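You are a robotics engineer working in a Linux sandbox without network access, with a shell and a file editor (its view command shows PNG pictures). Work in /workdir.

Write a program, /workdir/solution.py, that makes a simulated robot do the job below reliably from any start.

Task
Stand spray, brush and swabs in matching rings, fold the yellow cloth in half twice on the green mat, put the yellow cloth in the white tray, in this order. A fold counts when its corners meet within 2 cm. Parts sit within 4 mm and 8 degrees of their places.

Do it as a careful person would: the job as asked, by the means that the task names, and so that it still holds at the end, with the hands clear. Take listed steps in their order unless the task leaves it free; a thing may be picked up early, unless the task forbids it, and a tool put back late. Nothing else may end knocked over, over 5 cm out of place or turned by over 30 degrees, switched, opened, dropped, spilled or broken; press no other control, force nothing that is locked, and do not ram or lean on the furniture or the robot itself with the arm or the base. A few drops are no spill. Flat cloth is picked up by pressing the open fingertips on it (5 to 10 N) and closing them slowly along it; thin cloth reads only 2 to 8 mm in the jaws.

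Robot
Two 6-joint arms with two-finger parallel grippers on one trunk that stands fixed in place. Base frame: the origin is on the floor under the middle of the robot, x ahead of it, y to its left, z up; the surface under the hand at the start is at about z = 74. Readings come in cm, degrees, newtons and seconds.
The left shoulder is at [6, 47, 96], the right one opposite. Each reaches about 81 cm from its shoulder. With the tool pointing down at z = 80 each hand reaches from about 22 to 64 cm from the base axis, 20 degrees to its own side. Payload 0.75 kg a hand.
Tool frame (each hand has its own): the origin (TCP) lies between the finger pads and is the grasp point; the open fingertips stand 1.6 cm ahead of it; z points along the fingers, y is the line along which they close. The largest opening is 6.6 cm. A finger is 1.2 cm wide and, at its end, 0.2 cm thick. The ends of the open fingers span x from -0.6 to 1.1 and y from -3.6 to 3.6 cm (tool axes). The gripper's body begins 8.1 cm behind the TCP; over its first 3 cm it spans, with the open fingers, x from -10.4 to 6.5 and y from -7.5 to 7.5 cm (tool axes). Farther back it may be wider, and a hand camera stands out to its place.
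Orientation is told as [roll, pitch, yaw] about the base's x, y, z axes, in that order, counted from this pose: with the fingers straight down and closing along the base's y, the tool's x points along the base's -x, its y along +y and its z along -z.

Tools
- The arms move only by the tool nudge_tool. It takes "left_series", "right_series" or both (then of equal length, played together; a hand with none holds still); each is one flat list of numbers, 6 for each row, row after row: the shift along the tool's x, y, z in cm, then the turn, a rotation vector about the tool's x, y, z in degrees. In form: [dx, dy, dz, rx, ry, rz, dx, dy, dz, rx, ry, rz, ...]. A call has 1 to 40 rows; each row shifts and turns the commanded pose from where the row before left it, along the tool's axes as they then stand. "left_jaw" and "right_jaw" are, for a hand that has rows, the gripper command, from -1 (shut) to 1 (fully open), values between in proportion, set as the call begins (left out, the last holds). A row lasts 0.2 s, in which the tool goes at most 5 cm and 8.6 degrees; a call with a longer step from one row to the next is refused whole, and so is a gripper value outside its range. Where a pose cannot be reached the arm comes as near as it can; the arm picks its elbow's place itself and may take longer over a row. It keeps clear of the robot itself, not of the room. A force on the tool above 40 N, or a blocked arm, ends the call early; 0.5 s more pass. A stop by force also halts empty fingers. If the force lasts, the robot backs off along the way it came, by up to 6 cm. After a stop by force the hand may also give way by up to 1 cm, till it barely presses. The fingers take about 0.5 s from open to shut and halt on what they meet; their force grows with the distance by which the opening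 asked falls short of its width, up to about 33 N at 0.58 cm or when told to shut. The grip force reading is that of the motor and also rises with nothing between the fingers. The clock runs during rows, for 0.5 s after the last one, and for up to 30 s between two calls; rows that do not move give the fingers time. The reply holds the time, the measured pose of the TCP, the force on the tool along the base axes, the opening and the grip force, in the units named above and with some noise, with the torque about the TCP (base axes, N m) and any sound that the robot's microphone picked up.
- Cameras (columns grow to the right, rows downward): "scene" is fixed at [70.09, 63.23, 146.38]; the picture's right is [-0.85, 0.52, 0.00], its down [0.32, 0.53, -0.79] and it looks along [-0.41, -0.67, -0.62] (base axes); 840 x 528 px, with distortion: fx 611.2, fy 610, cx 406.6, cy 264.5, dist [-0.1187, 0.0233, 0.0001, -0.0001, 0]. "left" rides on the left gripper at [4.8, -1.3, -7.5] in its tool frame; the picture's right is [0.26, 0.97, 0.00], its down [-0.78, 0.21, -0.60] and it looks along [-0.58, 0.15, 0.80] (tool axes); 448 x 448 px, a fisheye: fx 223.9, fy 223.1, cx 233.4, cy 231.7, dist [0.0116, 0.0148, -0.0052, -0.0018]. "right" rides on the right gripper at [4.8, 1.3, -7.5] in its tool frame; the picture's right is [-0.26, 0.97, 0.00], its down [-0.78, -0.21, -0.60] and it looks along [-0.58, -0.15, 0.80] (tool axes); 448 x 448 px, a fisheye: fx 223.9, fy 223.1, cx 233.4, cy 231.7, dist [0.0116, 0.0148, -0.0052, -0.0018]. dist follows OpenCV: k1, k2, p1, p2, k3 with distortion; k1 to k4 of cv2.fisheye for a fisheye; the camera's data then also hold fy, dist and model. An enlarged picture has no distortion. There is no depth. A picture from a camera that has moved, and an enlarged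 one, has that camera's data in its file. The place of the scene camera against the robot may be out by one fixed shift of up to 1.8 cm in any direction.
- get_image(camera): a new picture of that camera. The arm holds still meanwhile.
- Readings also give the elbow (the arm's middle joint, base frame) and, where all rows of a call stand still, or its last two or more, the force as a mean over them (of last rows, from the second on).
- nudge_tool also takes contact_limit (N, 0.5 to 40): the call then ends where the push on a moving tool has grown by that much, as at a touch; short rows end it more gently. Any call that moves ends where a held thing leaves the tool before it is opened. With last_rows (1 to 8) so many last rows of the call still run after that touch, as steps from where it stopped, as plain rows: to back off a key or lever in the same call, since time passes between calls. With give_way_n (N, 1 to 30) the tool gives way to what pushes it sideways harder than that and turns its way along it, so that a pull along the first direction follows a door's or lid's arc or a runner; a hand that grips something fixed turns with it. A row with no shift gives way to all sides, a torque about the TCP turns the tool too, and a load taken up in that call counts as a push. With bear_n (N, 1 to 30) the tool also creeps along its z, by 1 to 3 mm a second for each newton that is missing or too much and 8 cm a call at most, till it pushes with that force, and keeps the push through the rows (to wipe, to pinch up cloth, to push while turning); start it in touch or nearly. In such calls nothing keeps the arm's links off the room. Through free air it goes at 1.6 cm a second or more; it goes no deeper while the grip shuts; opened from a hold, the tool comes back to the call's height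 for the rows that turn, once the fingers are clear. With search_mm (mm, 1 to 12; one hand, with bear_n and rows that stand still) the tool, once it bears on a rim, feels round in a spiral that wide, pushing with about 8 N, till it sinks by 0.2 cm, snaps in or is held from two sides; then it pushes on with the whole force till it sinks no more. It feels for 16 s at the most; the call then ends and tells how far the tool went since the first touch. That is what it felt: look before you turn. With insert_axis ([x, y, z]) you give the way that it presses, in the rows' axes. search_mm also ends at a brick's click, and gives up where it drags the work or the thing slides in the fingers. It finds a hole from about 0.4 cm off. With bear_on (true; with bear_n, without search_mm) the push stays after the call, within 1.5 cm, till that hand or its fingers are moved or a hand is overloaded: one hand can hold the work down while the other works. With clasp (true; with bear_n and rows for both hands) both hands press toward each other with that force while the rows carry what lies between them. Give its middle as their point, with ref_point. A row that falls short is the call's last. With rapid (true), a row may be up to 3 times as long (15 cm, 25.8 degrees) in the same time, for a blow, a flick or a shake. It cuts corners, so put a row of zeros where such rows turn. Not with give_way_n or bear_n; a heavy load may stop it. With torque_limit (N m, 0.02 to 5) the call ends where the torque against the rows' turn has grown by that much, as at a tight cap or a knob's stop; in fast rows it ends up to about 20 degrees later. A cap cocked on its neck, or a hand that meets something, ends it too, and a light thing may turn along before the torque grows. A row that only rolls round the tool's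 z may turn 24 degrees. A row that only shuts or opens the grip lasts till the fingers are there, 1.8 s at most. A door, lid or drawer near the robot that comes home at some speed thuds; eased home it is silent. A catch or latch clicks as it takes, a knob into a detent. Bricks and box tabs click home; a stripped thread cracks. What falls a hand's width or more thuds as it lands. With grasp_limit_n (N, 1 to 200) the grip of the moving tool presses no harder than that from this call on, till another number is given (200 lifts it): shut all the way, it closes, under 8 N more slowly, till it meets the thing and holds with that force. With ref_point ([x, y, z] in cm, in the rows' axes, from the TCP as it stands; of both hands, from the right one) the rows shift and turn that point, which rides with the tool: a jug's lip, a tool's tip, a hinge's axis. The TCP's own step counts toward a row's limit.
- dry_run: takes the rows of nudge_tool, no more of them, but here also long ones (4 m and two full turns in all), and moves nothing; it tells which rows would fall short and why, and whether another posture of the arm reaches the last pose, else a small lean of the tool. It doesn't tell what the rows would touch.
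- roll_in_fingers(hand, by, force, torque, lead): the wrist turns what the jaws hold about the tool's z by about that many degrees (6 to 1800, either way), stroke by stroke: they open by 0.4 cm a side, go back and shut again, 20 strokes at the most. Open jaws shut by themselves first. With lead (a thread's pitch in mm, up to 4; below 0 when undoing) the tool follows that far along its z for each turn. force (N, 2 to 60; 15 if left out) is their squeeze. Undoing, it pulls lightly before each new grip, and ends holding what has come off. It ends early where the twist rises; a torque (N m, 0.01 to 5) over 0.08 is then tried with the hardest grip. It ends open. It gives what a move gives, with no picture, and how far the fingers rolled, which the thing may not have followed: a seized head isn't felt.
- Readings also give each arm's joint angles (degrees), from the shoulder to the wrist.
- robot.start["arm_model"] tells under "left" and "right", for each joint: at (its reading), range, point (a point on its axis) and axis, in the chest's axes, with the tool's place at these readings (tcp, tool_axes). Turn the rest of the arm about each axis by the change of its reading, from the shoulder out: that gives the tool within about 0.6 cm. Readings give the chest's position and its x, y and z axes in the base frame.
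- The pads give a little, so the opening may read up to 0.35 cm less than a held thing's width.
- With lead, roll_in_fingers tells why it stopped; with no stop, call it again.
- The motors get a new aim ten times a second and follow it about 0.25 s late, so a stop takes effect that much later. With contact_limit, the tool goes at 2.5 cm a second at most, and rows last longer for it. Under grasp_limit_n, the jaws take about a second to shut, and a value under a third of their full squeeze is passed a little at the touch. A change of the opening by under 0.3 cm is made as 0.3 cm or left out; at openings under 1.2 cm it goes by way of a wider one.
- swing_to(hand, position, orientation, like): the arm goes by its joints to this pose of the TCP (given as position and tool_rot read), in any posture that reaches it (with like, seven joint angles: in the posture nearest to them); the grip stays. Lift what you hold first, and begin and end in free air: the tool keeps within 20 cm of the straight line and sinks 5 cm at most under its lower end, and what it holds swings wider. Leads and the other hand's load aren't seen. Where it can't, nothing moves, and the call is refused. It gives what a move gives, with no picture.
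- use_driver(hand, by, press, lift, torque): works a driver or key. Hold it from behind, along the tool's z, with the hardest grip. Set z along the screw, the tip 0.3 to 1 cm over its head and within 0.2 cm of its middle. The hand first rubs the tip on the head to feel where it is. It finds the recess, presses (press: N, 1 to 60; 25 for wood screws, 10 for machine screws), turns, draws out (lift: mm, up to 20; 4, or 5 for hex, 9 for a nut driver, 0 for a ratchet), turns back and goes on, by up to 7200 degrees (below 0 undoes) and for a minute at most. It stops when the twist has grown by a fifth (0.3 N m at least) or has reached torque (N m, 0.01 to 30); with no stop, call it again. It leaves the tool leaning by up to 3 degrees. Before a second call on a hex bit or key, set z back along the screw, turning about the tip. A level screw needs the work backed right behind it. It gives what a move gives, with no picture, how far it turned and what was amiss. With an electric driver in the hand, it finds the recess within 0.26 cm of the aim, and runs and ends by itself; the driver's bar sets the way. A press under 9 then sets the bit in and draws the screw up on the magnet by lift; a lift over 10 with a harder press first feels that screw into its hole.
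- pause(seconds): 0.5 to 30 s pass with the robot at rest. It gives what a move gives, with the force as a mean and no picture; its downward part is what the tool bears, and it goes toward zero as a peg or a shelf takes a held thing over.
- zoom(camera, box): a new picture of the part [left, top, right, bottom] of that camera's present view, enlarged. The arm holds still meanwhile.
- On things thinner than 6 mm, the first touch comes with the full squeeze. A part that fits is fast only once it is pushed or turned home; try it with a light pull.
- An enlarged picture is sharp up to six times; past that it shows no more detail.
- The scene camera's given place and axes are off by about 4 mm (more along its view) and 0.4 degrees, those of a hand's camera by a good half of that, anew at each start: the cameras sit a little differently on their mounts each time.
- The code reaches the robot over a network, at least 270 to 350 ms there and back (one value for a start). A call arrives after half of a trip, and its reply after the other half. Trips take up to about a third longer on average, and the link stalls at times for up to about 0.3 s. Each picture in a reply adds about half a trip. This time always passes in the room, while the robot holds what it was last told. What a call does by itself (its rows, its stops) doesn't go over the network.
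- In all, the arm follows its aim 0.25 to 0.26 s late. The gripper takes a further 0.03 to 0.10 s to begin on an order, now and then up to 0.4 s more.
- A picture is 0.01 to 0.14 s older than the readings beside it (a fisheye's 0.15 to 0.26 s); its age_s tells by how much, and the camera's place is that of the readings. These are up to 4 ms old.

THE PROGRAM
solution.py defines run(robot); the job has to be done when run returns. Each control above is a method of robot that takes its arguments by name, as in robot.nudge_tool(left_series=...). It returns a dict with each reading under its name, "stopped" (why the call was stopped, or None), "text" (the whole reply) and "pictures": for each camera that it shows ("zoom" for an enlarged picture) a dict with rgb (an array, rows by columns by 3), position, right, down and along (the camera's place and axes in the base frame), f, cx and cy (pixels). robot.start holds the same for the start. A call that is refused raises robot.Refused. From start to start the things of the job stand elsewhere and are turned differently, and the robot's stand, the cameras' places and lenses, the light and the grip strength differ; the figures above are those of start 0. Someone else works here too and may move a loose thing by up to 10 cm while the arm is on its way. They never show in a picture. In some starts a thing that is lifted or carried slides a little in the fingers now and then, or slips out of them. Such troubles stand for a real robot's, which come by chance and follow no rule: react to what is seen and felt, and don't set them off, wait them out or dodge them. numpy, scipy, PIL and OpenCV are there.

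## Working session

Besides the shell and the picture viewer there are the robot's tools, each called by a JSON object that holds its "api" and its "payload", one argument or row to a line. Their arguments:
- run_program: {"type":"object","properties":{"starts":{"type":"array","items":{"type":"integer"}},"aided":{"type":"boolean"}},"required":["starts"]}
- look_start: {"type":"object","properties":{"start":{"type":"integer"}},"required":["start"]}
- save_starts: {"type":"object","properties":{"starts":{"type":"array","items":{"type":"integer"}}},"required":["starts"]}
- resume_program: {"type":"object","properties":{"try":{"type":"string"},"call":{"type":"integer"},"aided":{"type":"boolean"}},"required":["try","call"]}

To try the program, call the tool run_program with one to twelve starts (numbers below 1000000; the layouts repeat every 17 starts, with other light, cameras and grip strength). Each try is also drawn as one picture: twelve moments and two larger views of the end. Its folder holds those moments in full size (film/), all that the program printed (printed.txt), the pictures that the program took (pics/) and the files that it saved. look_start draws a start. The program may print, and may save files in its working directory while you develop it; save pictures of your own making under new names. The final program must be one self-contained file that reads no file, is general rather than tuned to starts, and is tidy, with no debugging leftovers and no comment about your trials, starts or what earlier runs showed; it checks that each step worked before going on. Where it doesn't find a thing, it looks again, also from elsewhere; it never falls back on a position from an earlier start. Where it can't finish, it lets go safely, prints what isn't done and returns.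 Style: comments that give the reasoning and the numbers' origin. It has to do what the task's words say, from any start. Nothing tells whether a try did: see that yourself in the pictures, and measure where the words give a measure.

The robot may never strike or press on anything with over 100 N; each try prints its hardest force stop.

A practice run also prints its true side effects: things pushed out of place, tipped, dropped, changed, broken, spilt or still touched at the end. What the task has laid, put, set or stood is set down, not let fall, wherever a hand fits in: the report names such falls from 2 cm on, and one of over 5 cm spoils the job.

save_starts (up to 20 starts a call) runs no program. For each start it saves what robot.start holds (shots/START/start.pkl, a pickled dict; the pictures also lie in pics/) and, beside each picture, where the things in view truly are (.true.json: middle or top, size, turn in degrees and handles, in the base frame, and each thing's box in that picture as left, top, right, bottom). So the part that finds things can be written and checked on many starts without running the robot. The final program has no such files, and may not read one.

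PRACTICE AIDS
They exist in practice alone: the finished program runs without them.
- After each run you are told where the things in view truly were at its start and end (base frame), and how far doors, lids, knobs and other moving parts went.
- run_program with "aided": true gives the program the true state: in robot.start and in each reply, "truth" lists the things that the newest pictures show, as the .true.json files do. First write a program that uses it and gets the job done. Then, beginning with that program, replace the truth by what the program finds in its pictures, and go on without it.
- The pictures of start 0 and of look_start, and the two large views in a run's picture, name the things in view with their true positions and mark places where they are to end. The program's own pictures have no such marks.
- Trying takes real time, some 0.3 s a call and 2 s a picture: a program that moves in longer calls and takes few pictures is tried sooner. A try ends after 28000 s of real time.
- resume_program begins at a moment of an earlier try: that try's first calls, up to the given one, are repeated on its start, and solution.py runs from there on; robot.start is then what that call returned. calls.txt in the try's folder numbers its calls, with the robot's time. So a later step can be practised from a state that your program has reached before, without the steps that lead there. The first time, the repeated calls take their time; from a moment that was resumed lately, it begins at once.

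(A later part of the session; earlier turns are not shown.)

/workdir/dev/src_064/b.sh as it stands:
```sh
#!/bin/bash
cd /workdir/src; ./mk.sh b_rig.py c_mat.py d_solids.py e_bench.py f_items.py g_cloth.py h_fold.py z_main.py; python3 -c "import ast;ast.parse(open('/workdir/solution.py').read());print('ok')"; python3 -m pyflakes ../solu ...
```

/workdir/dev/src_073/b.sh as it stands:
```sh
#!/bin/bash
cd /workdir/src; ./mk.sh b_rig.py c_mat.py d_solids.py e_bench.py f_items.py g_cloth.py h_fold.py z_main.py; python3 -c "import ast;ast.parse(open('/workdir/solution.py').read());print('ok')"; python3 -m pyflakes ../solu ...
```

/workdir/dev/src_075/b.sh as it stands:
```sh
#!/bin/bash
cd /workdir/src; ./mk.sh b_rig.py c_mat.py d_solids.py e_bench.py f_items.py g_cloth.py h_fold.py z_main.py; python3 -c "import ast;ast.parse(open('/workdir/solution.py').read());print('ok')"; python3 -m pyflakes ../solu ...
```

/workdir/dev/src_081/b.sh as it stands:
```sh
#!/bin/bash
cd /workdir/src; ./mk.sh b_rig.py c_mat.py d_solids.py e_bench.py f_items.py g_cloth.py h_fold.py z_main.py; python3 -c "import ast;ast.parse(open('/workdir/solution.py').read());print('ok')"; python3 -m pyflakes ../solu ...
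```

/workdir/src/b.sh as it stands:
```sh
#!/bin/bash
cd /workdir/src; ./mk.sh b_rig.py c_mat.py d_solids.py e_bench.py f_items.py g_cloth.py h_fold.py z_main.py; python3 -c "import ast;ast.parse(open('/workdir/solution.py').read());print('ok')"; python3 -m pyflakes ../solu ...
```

```bash
cd /workdir/src; cat f_items.py x_drop.py
```

```text
# ---------------------------------------------------------------- standing an item in its ring

PAD = np.array([0.0, 0.0, 0.6])   # the middle of the pads' flat ends, in the tool frame
CAMERA = np.array([4.8, 1.3, -7.5])   # the right hand's, in the tool frame
SQUEEZE = 25                      # newtons: firm, and under the full 33 that could dent a thin tube


class Slipped(Trouble):
    """The item has left the fingers."""


class Stander:
    """Takes one item with the right hand and stands it in its ring."""

    def __init__(self, bench, item):
        self.bench, self.rig, self.hand, self.item = bench, bench.rig, bench.right, item
        self.held = None     # foot and axis in the tool frame
        self.origin = None   # where its foot stood
        self.tried = []      # the yaws of earlier grips

    def run(self):
        spot = self.bench.beyond_tray()
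        for _ in range(9):
            try:
                if not self.find(spot):
                    break
                spot, fallen = self.bench.beyond_tray(), self.bench.places[self.item][1][2] < 0.9
                if not self.pick(fallen):
                    continue
                if fallen:
                    self.set_up()
                    spot = (self.bench.tray.well + self.bench.tray.foot) / 2
                elif self.insert() and self.is_home():
                    break
                self.put_back()
            except Slipped:
                P('SLIPPED')  # dbg
                self.withdraw(2 * self.item.radius + 1.4)
        else:
            raise Trouble(f"the {self.item.name} could not be stood in the ring")
        self.bench.places.pop(self.item, None)
        self.bench.filled.append(self.item)

    def find(self, spot):
        """Look for the item at a spot and round it. Returns False if it turns out to stand in its ring."""
        for count, views in enumerate(self.bench.overviews(spot)):
            if self.bench.see_tray(views):
                self.bench.see_items(views)
                if self.item in self.bench.places:
                    return True
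                if count % 2 == 0 and self.is_home():
                    return False
                if self.bench.see_fallen(views[0], self.item):
                    return True
        raise Trouble(f"the {self.item.name} or the tray was not found")

    def grip_pose(self, foot, axis, axes):
        """A lying item is taken 0.3 cm over its axis, or the fingertips would meet the table."""
        return foot + axis * self.item.grip + UP * 0.3 * (1 - axis[2]) - axes @ PAD, axes

    def obstacles(self):
        return np.r_[self.bench.obstacles(self.item), self.bench.tray.walls()[1]]

    def grips(self, foot, axis, fallen):
        """The ways to grip the item: (liking, yaw, axes).

        The tool leans 25 degrees or more against the item, in the plane of its pads: that gives reach, keeps the
        pads along the item, lifts the housing over its top and shows its foot to the camera. A fallen item is
        taken from its top's side as far as the table allows, since the hand must lean as much to stand it up.
        """
        if fallen:
            for roll, lean, flip in product((0, 10, -10, 20, -20), range(45, 140, 5), (0, 180)):
                axes = turn_between(UP, axis) @ tool_axes(bearing(axis) + roll, lean) @ turn(UP * flip)
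                yield -0.02 * abs(roll) - 0.03 * lean, roll + flip, axes
        else:
            radial = bearing(foot - self.hand.shoulder)
            for aside, lean in product(range(-70, 71, 7), range(25, 55, 3)):
                yield -0.004 * abs(aside) - 0.015 * lean, radial + aside, tool_axes(radial + aside, lean)

    def plan_grip(self, foot, axis, fallen):
        """The axes and opening that leave most room round the item, and a free view of it."""
        hand, others = self.hand, self.obstacles()
        best, near = (-np.inf,), cKDTree(others)
        for liking, yaw, axes in self.grips(foot, axis, fallen):
            pose = self.grip_pose(foot, axis, axes)
            if not (hand.reaches(pose) and hand.reaches(raised(pose, 8))):
                continue
            sight = near.query(np.linspace(pose[0] + axes @ CAMERA, foot, 20))[0].min()
            liking += 0.4 * min(sight, 1.5) - 0.5 * sum(abs(yaw - earlier) < 15 for earlier in self.tried)
            for play in (1.1, 0.8, 0.5):
                opening = 2 * (self.item.radius + play)
                room = min(clearance(p, opening, others) for p in (pose, backed(pose, 2), backed(pose, 5)))
                mark = liking + min(room, 1.2) + 3 * min(room - 0.7, 0) + 0.6 * play   # the hand is 0.5 cm unsure
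                if mark > best[0] and room > -0.3:
                    best = mark, yaw, axes, opening
                    P_ = np.round([room, yaw, np.degrees(np.arccos(-axes[:, 2] @ axis)), play, sight], 1)  # dbg
        if len(best) == 1:
            raise Trouble(f"the {self.item.name} is out of reach")
        P('plan', self.item.name, P_)  # dbg
        self.tried.append(best[1])
        return best[2:]

    def pick(self, fallen):
        """Close in on the item with a fresh look before each step, since it may have been moved."""
        hand, rig, item = self.hand, self.rig, self.item
        foot, axis = self.bench.places[item]
        axes, opening = self.plan_grip(foot, axis, fallen)
        self.bench.travel({hand: backed(self.grip_pose(foot, axis, axes), 9)}, jaws={hand: opening})
        for back, reach in ((3.0, 1.2), (0.0, 0.6), (0.0, 0.6)):
            view = rig.look(hand)
            for solid in self.bench.solids(item):
                if not fallen and length((solid.mean(0) - view.eye)[:2]) < length((foot - view.eye)[:2]):
                    view.block(solid, margin=0.02 * view.f[0])   # it stands in front
            foot, seen, fit = fit_item([view], item, foot, axis, (0.8, 0.8, 0.4), 3 if fallen else 0.5, reach)
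            P('see', item.name, foot + seen * item.height / 2 * fallen, seen if fallen else '', round(fit, 2), TRUE(NAMES[item.name]))  # dbg
            if fallen: LOG.keep('pick', view)  # dbg
            if fit < GOOD_FIT:
                return self.withdraw(opening)
            if fallen:
                axis, axes = seen, turn_between(axis, seen) @ axes
            pose = backed(self.grip_pose(foot, axis, axes), back)
            if length(pose[0] - hand.pose[0]) > 1:
                rig.move({hand: [pose]}, step=1.5, hold=1)
            elif length(pose[0] - hand.pose[0]) > 0.4:
                # A short step gets lost in the joints' friction; coming down anew lands within 1 mm.
                rig.move({hand: [backed(pose, 2), pose]}, step=1.0, hold=1)
        self.held, self.origin = self.in_hand(foot, axis), foot
        rig.stay([hand], 4, jaws={hand: 0}, grasp_limit_n=SQUEEZE)
        SHOW('gripped', hand)  # dbg
        # The pads give, so the opening reads up to 0.35 cm under the item's width.
        return -0.5 < hand.opening - 2 * item.radius < 0.3 or self.withdraw(opening)

    def move(self, poses, step, **options):
        """Lead the hand that holds the item, and feel whether it still does."""
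        if self.rig.move({self.hand: poses}, step=step, hold=1, **options):
            self.rig.stay([self.hand], 4)   # the fingers take a moment to shut on what is left
        if not self.holding():
            raise Slipped(f"the {self.item.name} slipped out of the fingers")

    def holding(self):
        """Also if it has slid down to its narrow top."""
        return self.held is not None and self.hand.opening > 1.0

    def withdraw(self, opening):
        """Open and back out along the fingers, the way they came. Returns False, for a step that failed."""
        self.rig.stay([self.hand], 4, jaws={self.hand: opening})
        pose, self.held = self.hand.pose, None
        self.rig.move({self.hand: [raised(backed(pose, 2), 1), raised(backed(pose, 8), 2)]}, step=1.2)
        return False

    def in_hand(self, foot, axis):
        point, axes = self.hand.pose
        return (foot - point) @ axes, axis @ axes

    def in_world(self, pose=None):
        point, axes = pose or self.hand.pose
        return point + axes @ self.held[0], axes @ self.held[1]

    def leeway(self):
        """How far the held item could slide down before its top leaves the pads."""
        return self.item.height - (PAD - self.held[0]) @ self.held[1]

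    def see_held(self):
        """Measure how the item sits in the fingers now; it may have slid or turned. Tells whether that worked."""
        def best_fit(view, foot, axis, moves, reach):
            """It can only slide along itself and turn in the plane of the pads; the camera may sit 0.6 cm aside.

            Gloss and a label can feign a lean of some degrees, so a turn must fit clearly better to count.
            """
            fits, closing = [], hand.pose[1][:, 1]
            for turned, slid, aside in moves:
                leant = turn(closing * (turned or 0)) @ axis
                guess = foot + axis * item.grip - leant * (item.grip + slid) + closing * aside
                *place, fit = fit_item([view], item, guess, leant, [0.4] * 3, 0.3 if turned is None else 5, reach)
                fits.append((fit - 0.15 * (turned is not None), place))
                if fits[-1][0] > 0.8:
                    break
            P('  fits', np.round([f[0] for f in fits[:6]], 2), len(fits))  # dbg
            return max(fits, key=lambda marked: marked[0])

        hand, item, view = self.hand, self.item, self.rig.look(self.hand)
        fit, (foot, axis) = best_fit(view, *self.in_world(), product([None], [0], (0, 0.4, -0.4)), 0.8)
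        if fit < 0.8:
            # Its ring has its colour, and can hide its foot or pass for it. From higher up the two show apart.
            self.move([raised(hand.pose, max(TABLE + 12 - self.in_world()[0][2], 0))], 2.0)
            view = self.rig.look(hand)
            view.block(tube(self.bench.tray.ring(item), UP, item.rim + 0.4, 0, RING_HEIGHT))
            slides = 0, 1, -1, *np.arange(2, self.leeway() + 1)
            moves = product((None, 0, -10, 10, -20, 20), slides, (0.3, -0.3))
            fit, (foot, axis) = best_fit(view, *self.in_world(), moves, 0.8)
            P('RAISED')  # dbg
        close = self.rig.enlarge(hand, view, [foot, foot + axis * item.grip], item.radius + 0.4)
        fit, (foot, axis) = best_fit(close, foot, axis, product((None, 0), [0], [0]), 0.4)
        new = self.in_hand(foot, axis); P('held', item.name, round(fit, 2), 'change', new[0] - self.held[0], np.degrees(new[1] - self.held[1]), TRUE(NAMES[item.name]))  # dbg
        if fit > GOOD_FIT:
            self.held = self.in_hand(foot, axis)
        return fit > GOOD_FIT

    def upright_pose(self, foot, yaw):
        """The pose, at about that yaw, in which the held item stands upright with its foot at a place."""
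        axes = tool_axes(yaw, np.degrees(np.arctan2(-self.held[1][0], -self.held[1][2])))
        axes = turn_between(axes @ self.held[1], UP) @ axes
        return foot - axes @ self.held[0], axes

    def plan_release(self, foot):
        """The yaw that leaves most room to stand the held item at a place, open the fingers and leave."""
        hand, item = self.hand, self.item
        others, radial = self.bench.obstacles(item), bearing(foot - hand.shoulder)
        others = others[length((others - foot)[:, :2]) > item.rim + 0.1]

        LOG.room = {}  # dbg
        def mark(yaw):
            pose = self.upright_pose(foot, yaw)
            if not (hand.reaches(pose) and hand.reaches(raised(pose, 9))):
                return -np.inf
            room = min(clearance(p, 2 * item.radius + 1.4, others) for p in (pose, raised(pose, 3), backed(pose, 3)))
            LOG.room[round(yaw)] = round(room, 1)  # dbg
            return min(room, 2.5) - 0.01 * abs(yaw - radial)

        return max(radial + np.arange(-70, 71, 5), key=mark)

    def carry(self, place):
        """Bring the item over a place, round the other things rather than over them."""
        hand, item = self.hand, self.item
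        self.yaw, others = self.plan_release(place), self.bench.obstacles(item)
        aside, now = unit(np.cross(UP, place - hand.pose[0])), self.in_world()[0][2] - TABLE

        def way(height, detour):
            """Far from the shoulder the arm may not lift it higher than 7 cm; then it climbs on the way."""
            start = raised(hand.pose, height - now)
            start = start if hand.reaches(start) else raised(hand.pose, 7 - now)
            end = self.upright_pose(at_height(place, TABLE + height), self.yaw)
            return [(point + aside * detour * np.sin(np.pi * share), axes)
                    for share in np.linspace(0, 1, 13) for point, axes in [blend(start, end, share)]]

        def free_ways():
            # It may slide down in the fingers as far as its top, and should knock nothing over even then.
            for slide in (self.leeway(), 1.5, 0):
                near = cKDTree(np.concatenate([others + UP * slid for slid in np.linspace(0, slide, 4)]))
                for height, detour in product(np.arange(7, 18, 1.5), (0, 3, -3, 6, -6, 9, -9)):
                    poses = way(height, detour)
                    if all(near.query(item.surface(*self.in_world(pose)))[0].min() > 1.2
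                           and clearance(pose, hand.opening, others) > 1.2 and hand.reaches(pose) for pose in poses[1:]):
                        P('carry', slide, height, detour, round(self.yaw), 'room', LOG.room.get(round(self.yaw)))  # dbg
                        yield poses

        self.move(next(free_ways(), None) or way(13, 0), 1.8)

    def set_down(self, height):
        """Feel the last of the way down, at 0.3 cm a row, and let go."""
        self.rig.stay([self.hand], int(height / 0.3) + 5, bear_n=3, insert_axis=(-UP @ self.hand.pose[1]).tolist())
        self.rig.ease([self.hand])
        self.withdraw(2 * self.item.radius + 1.4)

    def put_back(self):
        """Stand the item where it was taken from, if it is still in the fingers."""
        if self.holding():
            P('PUT BACK')  # dbg
            self.carry(self.origin)
            height = 1.5 if self.see_held() else 1.5 + self.leeway()   # it may sit lower than is known
            self.lower(self.origin, [height], 0.8)
            self.set_down(height)

    def set_up(self):
        """Stand an item that was gripped lying in the tray's well, where the hand has room to lean.

        If the grip is too steep for that, it is laid there crosswise, which lets the hand take it better.
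        """
        hand, tray, others = self.hand, self.bench.tray, self.obstacles()

        def room(pose):
            reached = hand.reaches(pose) and hand.reaches(raised(pose, 8))
            return clearance(pose, hand.opening + 1.4, others) if reached else -np.inf

        def lying(yaw):
            axis = self.in_world()[1]
            axes = turn(UP * (yaw - bearing(axis))) @ turn_between(axis, level(axis)) @ hand.pose[1]
            return tray.well + UP * self.item.radius - heading(yaw) * self.item.height / 2 - axes @ self.held[0], axes

        pose = max((self.upright_pose(tray.well, tray.yaw + aside) for aside in range(-130, 131, 10)), key=room)
        P('SET UP', round(room(pose), 1), round(bearing(pose[1][:, 1]) - 90), round(np.degrees(np.arccos(-pose[1][2, 2]))))  # dbg
        if room(pose) < 0.8:
            pose = max((lying(tray.yaw + aside) for aside in (90, 70, 110, -90)), key=lambda pose: min(room(pose), 1))
        self.move([raised(hand.pose, 3), hand.within_reach(raised(hand.pose, 8)), hand.within_reach(raised(hand.pose, 16))], 1.5)
        self.bench.travel({hand: hand.within_reach(raised(pose, 14))}, step=2.0)
        self.move([raised(pose, 8), raised(pose, 1.5)], 1.0)
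        SHOW('  over well', hand); SHOWMISS({hand: raised(pose, 1.5)})  # dbg
        self.set_down(1.5)

    def see_ring(self):
        """The foot of the held item's ring, or None. The whole tray places it within 1 mm, a close look finer."""
        def unblocked(view):
            view.block(self.item.surface(*self.in_world()), margin=0.01 * view.f[0])
            return view

        views = [unblocked(self.rig.look(self.hand))]
        if not self.bench.see_tray(views):
            return None
        ring = self.bench.tray.ring(self.item)
        close = self.rig.enlarge(self.hand, views[0], [ring, ring + UP * RING_HEIGHT], self.item.rim + 0.6)
        x, fit = fit_edges([unblocked(close)], lambda x, view: self.item.ring_outline(ring + x, view.eye),
                           (0.15, 0.15, 0.05), 0.3)
        P('  ring', ring, x, round(fit, 2))  # dbg
        return ring + x if fit > GOOD_FIT else ring

    def lower(self, foot, heights, step, **options):
        """Take the upright item's foot through some heights over a place; returns how far it stays above."""
        self.move([self.upright_pose(foot + UP * height, self.yaw) for height in heights], step, **options)
        return self.in_world()[0][2] - foot[2] - heights[-1]

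    def insert(self):
        """Lower the item into its ring and let go.

        The ring leaves 0.75 mm of play, and the bevel of the item's foot finds it from 2 mm off. The hand's
        camera sees both, so its own error drops out. A foot that lands on the rim stays behind its aim; it
        is lifted, measured again and tried beside.
        """
        bench, item = self.bench, self.item
        self.carry(bench.tray.ring(item))
        for offset in [np.zeros(3)] * 2 + [heading(angle) * 0.17 for angle in (0, 180, 90, 270, 45, 225)]:
            if not (self.see_held() or self.see_held()):
                return False
            ring = self.see_ring()
            if ring is None:
                # The tray has been moved: look from higher up, and go there.
                self.lower(self.in_world()[0], [TABLE + 13.5 - self.in_world()[0][2]], 1.8)
                if bench.see_tray([self.rig.look(self.hand), self.rig.look()]):
                    self.carry(bench.tray.ring(item))
                continue
            self.lower(ring + offset, [max(self.in_world()[0][2] - ring[2], RING_HEIGHT + 2), RING_HEIGHT + 1.2], 0.8)
            ring = self.see_ring()
            if ring is None:
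                continue
            behind = self.lower(ring + offset, [RING_HEIGHT + 0.7, RING_HEIGHT - 0.7], 0.25, pressing=True)
            P('ENTER', item.name, offset[:2], self.in_world()[0] - ring, LOG.calls[-1]['right']['F'])  # dbg
            if behind < 0.45 and self.lower(ring, [1.2], 0.4, pressing=True) < 0.6:
                # If it sits high in the fingers, these stop over the rim and it slides down the last millimetres.
                tips = self.hand.pose[0] + finger_corners(self.hand.opening, 1) @ self.hand.pose[1].T
                lowest = max(RING_HEIGHT + 0.15 + self.in_world()[0][2] - tips[:, 2].min(), -0.2)
                behind = self.lower(ring, [lowest], 0.4, pressing=True)
                P('HOME', self.in_world()[0] - ring, LOG.calls[-1]['right']['F'])  # dbg
                if behind + lowest < 1.2:
                    self.rig.ease([self.hand])
                    self.withdraw(2 * item.radius + 1.4)
                    return True
            self.lower(ring, [RING_HEIGHT + 2.4], 0.6)
        return False

    def shows_over_ring(self, aside):
        """Whether the item shows over its ring from one side. From 30 degrees above, the ring can't pass for it."""
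        bench, hand, item = self.bench, self.hand, self.item
        ring, (colour, height) = bench.tray.ring(item), item.telltale
        yaw = bearing(ring - hand.shoulder) + aside
        bench.travel({hand: (at_height(ring, TABLE + 12) - heading(yaw) * 14, tool_axes(yaw, 20))},
                     jaws={hand: FULL_OPENING})
        views = [bench.locate(hand)]
        bench.see_tray(views)
        # Its colour must fill its width and end there, give or take 1 cm for what is left of the hand's error.
        sides = np.arange(-4, 4, 0.1)
        line = bench.tray.ring(item) - heading(yaw) * item.radius + np.outer(sides, heading(yaw + 90))
        shares = coloured(views, colour, line[:, None] + np.outer([height - 0.5, height, height + 0.5], UP)).mean(1)
        mark = max(shares[off < -0.3].mean() - shares[(off > 0.3) & (off < 1.2)].mean()
                   for off in (np.abs(sides - middle) - item.radius for middle in np.arange(-1, 1.1, 0.2)))
        P('RESULT', self.item.name, round(mark, 2), TRUE(NAMES[self.item.name]), TRUE('white tray')); LOG.keep('home', views[0], line=line, item=item.name, thing=LOG.truth.get(NAMES[item.name]))  # dbg
        return mark > 0.4

    def is_home(self):
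        """Something behind the ring can feign the item from one side, so two looks of three must agree."""
        first, second = self.shows_over_ring(0), self.shows_over_ring(-25)
        return first if first == second else self.shows_over_ring(20)
V = dict(bias=np.zeros(2))
def run(robot):
    robot = LOG.wrap(robot)
    bench = Bench(robot); rig = bench.rig; rng = np.random.default_rng(START)
    try:
        bench.survey(); bench.park(bench.left)
        for k, item in enumerate(ITEMS):
            s = Stander(bench, item); hand = s.hand
            if k != (START + 1) % 3 and s.find(bench.beyond_tray()) and s.pick(False):
                ring = bench.tray.ring(item); share = rng.uniform(0, 1.0)
                place = s.origin + share * (ring - s.origin); s.yaw = s.plan_release(place)
                rig.move({hand: [raised(hand.pose, 9.5), s.upright_pose(at_height(place, TABLE + 9.5), s.yaw)]}, step=1.8)
                tilt = turn(hand.pose[1][:, 1] * rng.choice([-1, 1]) * rng.uniform(6, 14))
                rig.move({hand: [(hand.pose[0] + (ring - s.origin) * 0.15, tilt @ hand.pose[1])]}, step=1.2, jaws={hand: 2 * item.radius + 0.3}, hold=4)
                s.held = None; s.tried = []
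                rig.move({hand: [raised(hand.pose, 5)]}, hold=3); P('DROPPED', item.name)
            s.run(); P('DONE', item.name, TRUE(NAMES[item.name]))
    except Trouble as trouble:
        P('Trouble', trouble)
    except Exception:
        import traceback; P('Error', traceback.format_exc()[-900:].replace('\n', ' '))
    LOG.save()
```

```bash
cd /workdir; src/b.sh; cut -c1-220 runs/082_start1517/out.txt | head -70
```

```text
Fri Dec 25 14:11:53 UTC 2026
ok
python3.13: No module named pyflakes
#4 t=3 survey [317, 309] [-0.1   0.12 -0.05  0.36 -0.22  0.27  0.04 -0.07 -0.02] [-0.69 -0.38 -0.04  2.95 -0.49  0.96  0.02 -0.24  0.04]
#4 t=3 mat [47.48  2.96 74.2 ] 0.0 [ 0.15 -0.12 -0.09] [-0.15  0.12  0.38]
#6 t=6 tray marks 25 25 76 0.8567523112610966
#8 t=10 locate right [-0.01 -0.08 -0.06] [-0.05 -0.25  0.04]  109
#9 t=10 tray 1 [ 52.28 -29.93] 0.1 0.83 hand -0.01 [ 0.2 -0.1] ([41.8, -30.0, 75.7], 0)
#9 t=10 found spray [ 64.24 -40.24  73.82] 2 0.86 ([63.7, -40.5, 79.6], 0)
#9 t=10 found brush [ 60.27 -25.22  73.72] 2 1.0 ([59.7, -25.6, 78.2], 0)
#9 t=10 found swabs [ 69.39 -22.07  73.81] 2 0.92 ([68.8, -22.5, 78.0], 0)
#9 t=10 plan spray [ 6.4  6.6 25.   1.1  6.1]
#11 t=16 see spray [ 64.32 -40.2   73.8 ]  0.9 ([63.7, -40.5, 79.6], 0)
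#13 t=19 see spray [ 64.36 -40.17  73.93]  0.88 ([63.7, -40.5, 79.6], 0)
#15 t=21 see spray [ 64.33 -40.21  74.01]  0.88 ([63.7, -40.5, 79.6], 0)
#16 t=23 gripped r [ 64.17 -40.19  80.4 ] [  0.1 -25.1   6.3] gap 3.07 lag [0.18 0.11 0.15] F [-4.1, -0.1, 1.4]
#16 t=23 carry 5.366454243485805 10.0 0 27 room 3.3
#18 t=28   fits [0.49 0.66 0.49] 3
#20 t=30   fits [0.66 0.43 0.46 0.49 0.8  0.32] 96
#20 t=30 RAISED
#21 t=30   fits [0.79 0.67] 2
#21 t=30 held spray 0.79 change [-0.8   0.29 -1.97] [-0.05 -0.03  0.02] ([51.5, -23.3, 87.2], 2)
#22 t=30 tray 1 [ 52.2  -29.97] 0.1 0.76 hand -0.07 [-0.2  0.2] ([41.8, -30.0, 75.7], 0)
#23 t=30   ring [ 52.18 -23.37  74.4 ] [0.04 0.02 0.02] 0.74
#25 t=37 tray 1 [ 52.47 -29.88] -0.1 0.84 hand -0.02 [ 0.3 -0.8] ([41.9, -30.0, 75.9], 1)
#26 t=37   ring [ 52.48 -23.28  74.4 ] [-0.04  0.   -0.  ] 0.74
#27 t=43    text: stopped in row 19 (right hand): the force on the tool passed its limit at 40 N (the readings are from after the stop); the commanded pose is now the measured one ['stopped in row 19 (right hand): the fo
#28 t=45 ENTER spray [0. 0.] [1.31 0.73 5.95] [-1.2, 1.1, 2.2]
#30 t=46   fits [0.71 0.71 0.68] 3
#32 t=49   fits [0.89] 1
#32 t=49 RAISED
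#33 t=49   fits [0.78 0.63] 2
#33 t=49 held spray 0.78 change [ 0.06 -0.11 -0.89] [-0.06 -0.01  0.03] ([51.7, -23.7, 85.5], 1)
#34 t=49 tray 1 [ 51.95 -29.95] -0.1 0.8 hand 0.04 [0.1 0.6] ([41.5, -30.0, 75.7], 0)
#35 t=49   ring [ 51.97 -23.35  74.4 ] [0.01 0.02 0.03] 0.77
#37 t=54 tray 1 [ 52.3  -30.17] -0.1 0.82 hand -0.1 [-0.1 -2.9] ([41.3, -30.2, 76.4], 3)
#38 t=54   ring [ 52.3  -23.57  74.4 ] [-0.    0.02  0.05] 0.74
#39 t=60 ENTER spray [0. 0.] [1.42 0.72 5.37] [-5.1, -1.1, 35.8]
#41 t=63   fits [0.48 0.48 0.62] 3
#43 t=65   fits [0.45 0.65 0.38 0.55 0.35 0.7 ] 22
#43 t=65 RAISED
#44 t=65   fits [0.28 0.13] 2
#44 t=65 held spray 0.28 change [ 3.62 -0.25  7.18] [ 0.07 -0.01 -0.03] ([50.1, -24.7, 83.6], 4)
#45 t=65   fits [0.52 0.48 0.69] 3
#47 t=69   fits [0.52 0.76 0.44 0.58 0.28 0.68] 132
#47 t=69 RAISED
#48 t=69   fits [0.85] 1
#48 t=69 held spray 0.85 change [ 0.85 -0.05 -1.36] [-10.24   0.83   6.15] ([50.2, -24.7, 86.6], 4)
#49 t=69 tray marks 2 2 2 0.3836264932313731
#49 t=69 tray 30 [ 49.81 -31.11] -9.7 0.54 hand -0.03 [0.2 4. ] ([39.6, -31.3, 75.7], 0)
#52 t=77 tray 13 [ 50.56 -30.93] 0.2 0.85 hand 0.22 [0.7 0.9] ([39.6, -31.3, 75.7], 0)
#52 t=77 carry 8.804947546301339 14.5 0 57 room 1.4
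#54 t=83   fits [0.81] 1
#55 t=83   fits [0.78 0.66] 2
#55 t=83 held spray 0.78 change [ 0.07 -0.    0.12] [ 0.04 -0.02 -0.03] ([50.4, -24.5, 87.7], 12)
#56 t=83 tray 1 [ 50.08 -31.13] 0.6 0.86 hand -0.14 [-0.7  1.4] ([39.6, -31.3, 75.7], 0)
#57 t=83   ring [ 50.   -24.53  74.4 ] [-0.    0.01  0.08] 0.91
#59 t=89 tray 1 [ 49.95 -31.15] 0.8 0.73 hand -0.09 [-0.2  0.9] ([39.6, -31.3, 75.7], 0)
#60 t=89   ring [ 49.86 -24.55  74.4 ] [-0.    0.02  0.01] 0.65
#61 t=93    text: stopped in row 9 (right hand): the force on the tool passed its limit at 40 N (the readings are from after the stop); the commanded pose is now the measured one ['stopped in row 9 (right hand): the forc
#62 t=94 ENTER spray [-0.17  0.  ] [1.46 1.54 8.4 ] [-0.4, -0.1, 1.0]
#64 t=97   fits [0.76 0.76 0.76] 3
#66 t=99   fits [0.79 0.83] 2
#66 t=99 RAISED
#67 t=99   fits [0.84] 1
#67 t=99 held spray 0.84 change [-0.04  0.04 -1.65] [-0.1  -0.03  0.07] ([49.3, -25.7, 83.4], 1)
#68 t=99 tray marks 25 12 0 0.0
#68 t=99 tray 15 [ 49.62 -31.49] 0.1 0.7 hand -0.1 [ 1.  -0.6] ([39.3, -31.7, 75.7], 0)
#69 t=99   ring [ 49.61 -24.89  74.4 ] [-0.01  0.01 -0.06] 0.72
#71 t=106 tray marks 25 0 0 0.0
#71 t=106 tray 15 [ 49.56 -31.54] 0.6 0.68 hand -0.07 [-0.2  1.6] ([39.4, -31.7, 75.7], 0)
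#72 t=106   ring [ 49.49 -24.94  74.4 ] [ 0.04  0.06 -0.06] 0.65
#73 t=112    text: stopped in row 15 (right hand): the force on the tool passed its limit at 40 N (the readings are from after the stop); the commanded pose is now the measured one ['stopped in row 15 (right hand): the f
```

```bash
cd /workdir; cat src/g_cloth.py
```

```text
# ---------------------------------------------------------------- seeing the cloth

LAYER = 0.2   # the cloth's thickness


def is_cloth(view, points):
    """Red against blue tells the cloth (0.28 and more) from mat and tray (under 0.05), also in the shade."""
    red, _, blue = np.moveaxis(view.colours(points), -1, 0)
    return (red - blue) / (red + blue + 20) > 0.13


def cloth_outline(views, mat, z):
    """The outline of what is yellow in some view and green in none; None if the mat has no more than a scrap of it."""
    step, half = 0.2, 36
    grid = table_grid(mat.middle, half, step) + UP * (z - TABLE)
    on_mat, side = mat.holds(grid), round(len(grid) ** 0.5)
    yellow, green = np.zeros((2, len(grid)), bool)
    for view in views:
        colours, shown = view.colours(grid), view.shows(grid)
        hue, found = hsv(colours)[0], is_yellow(colours) & shown
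        if (found & on_mat).any():
            # A colour cast can lift the wooden top beside the table to hue 44, but it stays 10 under the cloth.
            yellow |= found & (hue > min(np.median(hue[found & on_mat]) - 9, 46))
        green |= is_green(colours) & shown
    area = (yellow & ~green).reshape(side, side).astype(np.uint8)
    # The rim of that top may pass for yellow too, but only in strips under 2 cm wide.
    area &= cv2.dilate(cv2.morphologyEx(area, cv2.MORPH_OPEN, np.ones((11, 11))), np.ones((7, 7)))
    area = cv2.morphologyEx(area, cv2.MORPH_OPEN, np.ones((3, 3)))
    LOG.image(np.dstack([area * 255, yellow.reshape(side, side) * np.uint8(255), green.reshape(side, side) * np.uint8(100)]).transpose(1, 0, 2)[::-1, ::-1].copy(), 'map')  # dbg
    patches = cv2.connectedComponents(area)[1]
    sizes = np.bincount(patches.ravel(), on_mat & (area.ravel() > 0)) * step ** 2
    if sizes.max() < 80:
        return None
    patch = (patches == np.argmax(sizes)).astype(np.uint8)
    contour = cv2.findContours(patch, cv2.RETR_EXTERNAL, cv2.CHAIN_APPROX_NONE)[0][0]
    return grid.reshape(side, side, 3)[contour[:, 0, 1], contour[:, 0, 0]]


class Sheet:
    """The cloth as it lies, open or folded: a four-sided figure.

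    Its corners are counted from the near left one: near left, near right, far right, far left.
    """

    def __init__(self, outline):
        self.outline = outline
        yaw = (cv2.minAreaRect(outline[:, :2].astype(np.float32))[2] + 45) % 90 - 45
        self.away, self.left = heading(yaw), heading(yaw + 90)
        self.normals = [(a * self.away, b * self.left) for a, b in ((-1, 1), (-1, -1), (1, -1), (1, 1))]
        self.corners = np.array([outline[np.argmax(outline @ (a + b))] for a, b in self.normals])
        self.middle = self.corners.mean(0)
        self.size = np.array([np.ptp(outline @ self.away), np.ptp(outline @ self.left)])

    def rim(self, point, out):
        """Where the outline is crossed, going out from a point."""
        offsets = self.outline - point
        beside = np.abs(offsets @ np.cross(UP, out))
        return point + out * (offsets @ out)[beside < beside.min() + 0.8].max()


def rim_in(view, guess, out, reach):
    """Where the cloth's outline crosses the line through a guess; None if it doesn't show there."""
    steps = np.arange(-reach, reach, 0.05)
    lines = guess + np.linspace(-1.5, 1.5, 13)[:, None, None] * np.cross(UP, out) + steps[:, None] * out
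    ends = np.argmin(is_cloth(view, lines), 1)
    seen = (ends > 0) & view.shows(lines[np.arange(len(ends)), ends] + 0.2 * out)
    return guess + out * np.median(steps[ends[seen]]) if seen.sum() > 2 else None


def outermost(view, guess, out, reach):
    """The point of the cloth near a guess that lies farthest in a direction; None if its end doesn't show."""
    points = table_grid(guess, reach, 0.05) + UP * (guess[2] - TABLE)
    side = round(len(points) ** 0.5)
    cloth = cv2.morphologyEx(is_cloth(view, points).reshape(side, side).astype(np.uint8), cv2.MORPH_OPEN, np.ones((4, 4)))
    if not cloth.any():
        return None
    # The floor beyond the table's edge is reddish too: only the patch that lies farthest inward is the cloth.
    patches = cv2.connectedComponents(cloth)[1].ravel()
    points = points[patches == patches[np.argmin(np.where(patches, points @ out, np.inf))]]
    point = points[np.argmax(points @ out)]
    return point if np.abs(point - guess).max() < reach - 0.15 and view.shows(point + 0.2 * unit(out)) else None


def tips_error(view, pose):
    """How far the shut fingertips, dark on the cloth, lie aside from where a hand's camera is told they are."""
    aside, ahead = np.arange(-1, 1.01, 0.02), np.arange(1.6, -0.4, -0.02)
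    light = view.colours(pose[0] + np.stack(np.broadcast_arrays(ahead, aside[:, None], TIP), -1) @ pose[1].T).sum(-1)
    free = (light > 0.4 * (light.max() + light.min())).sum(1)
    return pose[1][:, 1] * np.clip(aside[free <= free.min() + 5].mean(), -0.5, 0.5)


def edge_marks(view, guess, out, along):
    """A map round a guess, and on it marks over 0 where an edge that faces `out` runs for 2.5 cm up to the point.

    An edge on the layer under it shows as a thin shadow, 5 % darker or more; the nap varies by 2 %.
    """
    steps = np.arange(-7.5, 5, 0.05)
    grid = guess + steps[:, None, None] * out + steps[:, None] * along
    light = np.log(view.colours(grid)[..., :2].sum(-1) + 20)
    cloth = is_cloth(view, grid) & view.shows(grid) & view.shows(grid + 0.5 * (out + along))
    before, earlier = np.roll(light, 4, 0), np.roll(light, 8, 0)
    fall = np.clip(before - light - np.maximum(earlier - before, 0), -0.03, 0.05) * np.roll(cloth, 4, 0)
    # Lines of 50 steps, at slants of up to 16 degrees.
    lines = [cv2.line(np.zeros((31, 51), np.float32), (48, 15), (0, 15 + rise), 1) for rise in range(-14, 15)]
    marks = np.max([cv2.filter2D(fall.astype(np.float32), -1, line / line.sum(), anchor=(50, 15)) for line in lines], 0)
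    marks[:10] = marks[:, :50] = 0   # here the rolls and the lines leave the map
    return grid, marks - 0.028


def top_corner(view, guess, a, b):
    """The corner of the top layer, where edges that face a and b meet within 5 cm of a guess; or None.

    The top layer hides all that lies within its corner. So it is the innermost of the corners whose two edges
    run on inward past all the others; a lower corner that peeps out at one side has an edge that ends at it.
    """
    grid, side = edge_marks(view, guess, a, b)
    lip = edge_marks(view, guess, b, a)[1].T
    marks = np.minimum(side, lip)
    count, labels = cv2.connectedComponents((marks > 0).astype(np.uint8))
    # A true corner's mark reaches 0.02; specks of the nap stay under 0.004.
    corners = [np.average(np.argwhere(labels == k), 0, marks[labels == k]).round().astype(int)
               for k in range(1, count) if marks[labels == k].max() > 0.005]
    if not corners:
        return None
    row, column = np.min(corners, 0)
    whole = [(i, j) for i, j in corners if min(side[i - 8:i + 9, column].max(), lip[row, j - 8:j + 9].max()) > 0]
    return grid[tuple(min(whole or corners, key=sum))]


# ---------------------------------------------------------------- touching the cloth

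def smooth_step(x):
    x = np.clip(x, 0, 1)
    return x * x * (3 - 2 * x)


class Touch:
    """A hand's stance on the cloth: one fingertip on `spot`, the other toward `out` from it.

    A positive roll lowers the outer fingertip. Of the two yaws that close along `out`, the nearer to `yaw`
    is taken. Both tips must touch, so the tool may lean only in the plane of its pads: as near to `lean` as the
    arm allows. `force` is what the fingers are to press with, and `shift` the way that they are to slide.
    """

    def __init__(self, hand, spot, out, yaw, force, roll=0.0, shift=np.zeros(3), lean=0):
        self.hand, self.spot, self.out, self.roll, self.force = hand, spot, out, roll, force
        self.yaw = min((bearing(out) + 90, bearing(out) - 90), key=lambda choice: abs(wrap(choice - yaw)))
        # The soft joints make 8 N from a command some 5 cm under the surface, so that must be in reach too.
        under = -UP * 0.75 * force
        for self.lean in sorted(range(-40, 41, 2), key=lambda choice: abs(choice - lean)) + [lean]:
            self.axes = self.rolled(roll)
            self.tip = np.array([np.clip(0.06 * self.lean, -0.6, 0.6), 0, TIP])   # leaning, a tip stands on its corner
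            self.feasible = all(hand.reaches(self.pose(spot + offset, self.axes))
                                for offset in (UP * 5, under, under + shift))
            if self.feasible:
                break

    def rolled(self, roll, share=0.0):
        """The tool's axes at a roll, with a share of the lean taken out."""
        return turn(np.cross(UP, self.out) * roll) @ tool_axes(self.yaw, self.lean * (1 - share))

    def pose(self, point, axes):
        return point - axes @ self.tip, axes

    def within_reach(self, point, axes):
        return self.hand.within_reach(self.pose(point, axes), self.tip)

    def middle(self, opening):
        """Where the middle between the tips belongs at an opening: the inner one on its spot, neither in the mat."""
        rise, run = opening * np.sin(np.radians(self.roll)), opening * np.cos(np.radians(self.roll))
        return at_height(self.spot + self.out * run / 2, max(self.spot[2], MAT_TOP + rise) - rise / 2)

    @property
    def point(self):
        """The middle between the fingertips."""
        return self.hand.pose[0] + self.hand.pose[1] @ self.tip

    @property
    def holds(self):
        """Cloth in the jaws reads 0.17 or more, empty jaws read 0."""
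        return self.hand.opening > 0.12


def hands_of(touches):
    return [touch.hand for touch in touches]


def jaws_of(touches, opening):
    return {touch.hand: opening for touch in touches}


def bearing_down(touches):
    """The options of a call that presses straight down, however the tools lean."""
    return {"bear_n": touches[0].force, "insert_axis": unit(sum(-UP @ t.hand.pose[1] for t in touches)).round(3).tolist()}


class Fingers:
    """The small movements of which all work on the cloth is made, for one hand or for both at once."""

    def __init__(self, bench):
        self.bench, self.rig = bench, bench.rig

    def hover(self, touches, opening, height=4.5, shut=False):
        """Bring hands over their spots, and let their cameras tell where they truly are."""
        self.bench.travel({t.hand: t.pose(t.middle(opening) + UP * height, t.axes) for t in touches},
                          jaws=jaws_of(touches, 0 if shut else opening))
        return [self.bench.locate(t.hand) for t in touches]

    def press(self, touches, opening):
        """Set the fingertips down. Where they stop tells the hand's height better than its camera did."""
        self.rig.move({t.hand: [t.pose(t.middle(opening) + UP * height, t.axes) for height in (2.5, -0.2)]
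                       for t in touches}, step=0.6, pressing=True, jaws=jaws_of(touches, opening))
        self.rig.stay(hands_of(touches), 7, **bearing_down(touches))
        for t in touches:
            miss = t.point - t.middle(opening)
            P('  touch', t.hand.name, t.lean, miss, LOG.calls[-1][t.hand.name]['F'])  # dbg
            if abs(miss[2]) < 1.2:   # farther off, it isn't the flat cloth that has stopped them
                t.hand.correct(-UP * (miss[2] + 0.07), np.eye(3))   # the cloth gives a little
            t.spot = t.spot + level(miss)
            t.miss = miss @ t.out  # dbg

    def gather(self, touches):
        """Shut slowly while pressing, so that the cloth rises between the fingers."""
        for _ in range(3):   # the call may end early, when the ridge gives way in the jaws
            if not self.rig.stay(hands_of(touches), 14, jaws=jaws_of(touches, 0), grasp_limit_n=7.9,
                                 **bearing_down(touches)):
                break
        self.rig.stay(hands_of(touches), 3, jaws=jaws_of(touches, 0), grasp_limit_n=200)

    def sweep(self, touches, opening):
        """Shut by small steps while the hands follow, so that the inner fingers stay put."""
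        for step in [*np.arange(opening - 0.7, 1.15, -0.7), 0]:   # the gripper takes no finer steps under 1.2
            self.rig.push({t.hand: at_height(t.middle(step) - t.point, (t.middle(step) - t.middle(opening))[2])
                           for t in touches}, 2, jaws=jaws_of(touches, step), grasp_limit_n=200,
                          **bearing_down(touches))
            opening = step
        self.rig.stay(hands_of(touches), 3, jaws=jaws_of(touches, 0))

    def stroke_stance(self, hand, spot, shift):
        """The stance for a stroke that keeps the hand's housing clear of the things in the rings; or None."""
        radial, others = bearing(spot - hand.shoulder), self.bench.obstacles()
        for lean, yaw in product((0, 20, 32), radial + np.array([0, 30, -30, 60, -60, 90, -90])):
            t = Touch(hand, spot, heading(yaw + 90), yaw, 4, shift=shift, lean=lean)
            room = min(clearance(t.pose(point, t.axes), 0, others) for point in (spot, spot + shift))
            if t.feasible and room > 1.8:
                P('  stroke', hand.name, round(yaw - radial), t.lean, round(room, 1))  # dbg
                return t
        return None

    def drag(self, strokes, z):
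        """Slide the top layer with shut fingers, by a (spot, shift) for each hand; the layers under it stay."""
        touches = [self.stroke_stance(hand, at_height(spot, z), shift) for hand, (spot, shift) in strokes.items()]
        touches = [t for t in touches if t]
        if not touches:
            return
        self.hover(touches, 0)
        self.press(touches, 0)
        goals = {t: t.point + strokes[t.hand][1] for t in touches}
        for _ in range(3):   # friction keeps a hand up to 0.5 cm behind its command
            rest = {t.hand: level(goal - t.point) for t, goal in goals.items()}
            most = max(way @ unit(strokes[hand][1]) for hand, way in rest.items())
            if most < 0.15:
                break
            self.rig.push(rest, int(most / 0.5) + 1, **bearing_down(touches))
            P('  dragged', *[(t.point - goals[t])[:2].round(1) for t in touches])  # dbg
        for t in touches:
            t.spot = t.point
        self.lift(touches, 3)

    def lift(self, touches, height):
        """Pressing has crept the command down by an unknown length, so it is taken back until the tips rise."""
        for _ in range(5):
            for t in touches:
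                t.hand.goal = t.hand.read
            self.rig.move({t.hand: [raised(t.hand.pose, max(height, 1.0))] for t in touches}, step=1.0)
            touches = [t for t in touches if t.point[2] < t.spot[2] + height / 3]
            if not touches:
                break

    def follow(self, touches, place, shares, step=1.2):
        """Lead the fingertips along place(touch, share) = (point, axes)."""
        return self.rig.move({t.hand: [t.within_reach(*place(t, share)) for share in shares] for t in touches},
                             step=step, hold=1)

    def shift(self, touches, offset, step=1.0, **options):
        self.rig.move({t.hand: [t.within_reach(t.point + offset, t.hand.pose[1])] for t in touches}, step=step, **options)

    def let_go(self, touches):
        """Open a little, and wide once the tips are over the tray's rim; then feel whether the cloth came along."""
        for _ in range(3):
            for opening, rise in ((2.3, 1.5), (4.5, 4.0)):
                self.rig.stay(hands_of(touches), 3, jaws=jaws_of(touches, opening))
                self.shift(touches, UP * rise)
            self.rig.stay(hands_of(touches), 4, jaws=jaws_of(touches, 0))
            touches = [t for t in touches if t.holds]
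            if not touches:
                return
            P('CLINGS')  # dbg
            self.shift(touches, -UP * 5)
        raise Trouble("the cloth clings to the fingers")

    def put_down(self):
        """Lower any cloth that is still in the fingers, and let go of it."""
        touches = [Touch(hand, hand.pose[0], heading(0), 0, 0) for hand in self.rig.hands if 0.12 < hand.opening < 1.0]
        if touches:
            self.shift(touches, UP * min(TRAY_RIM + 0.5 - min(t.point[2] for t in touches), 0))
            self.let_go(touches)
```

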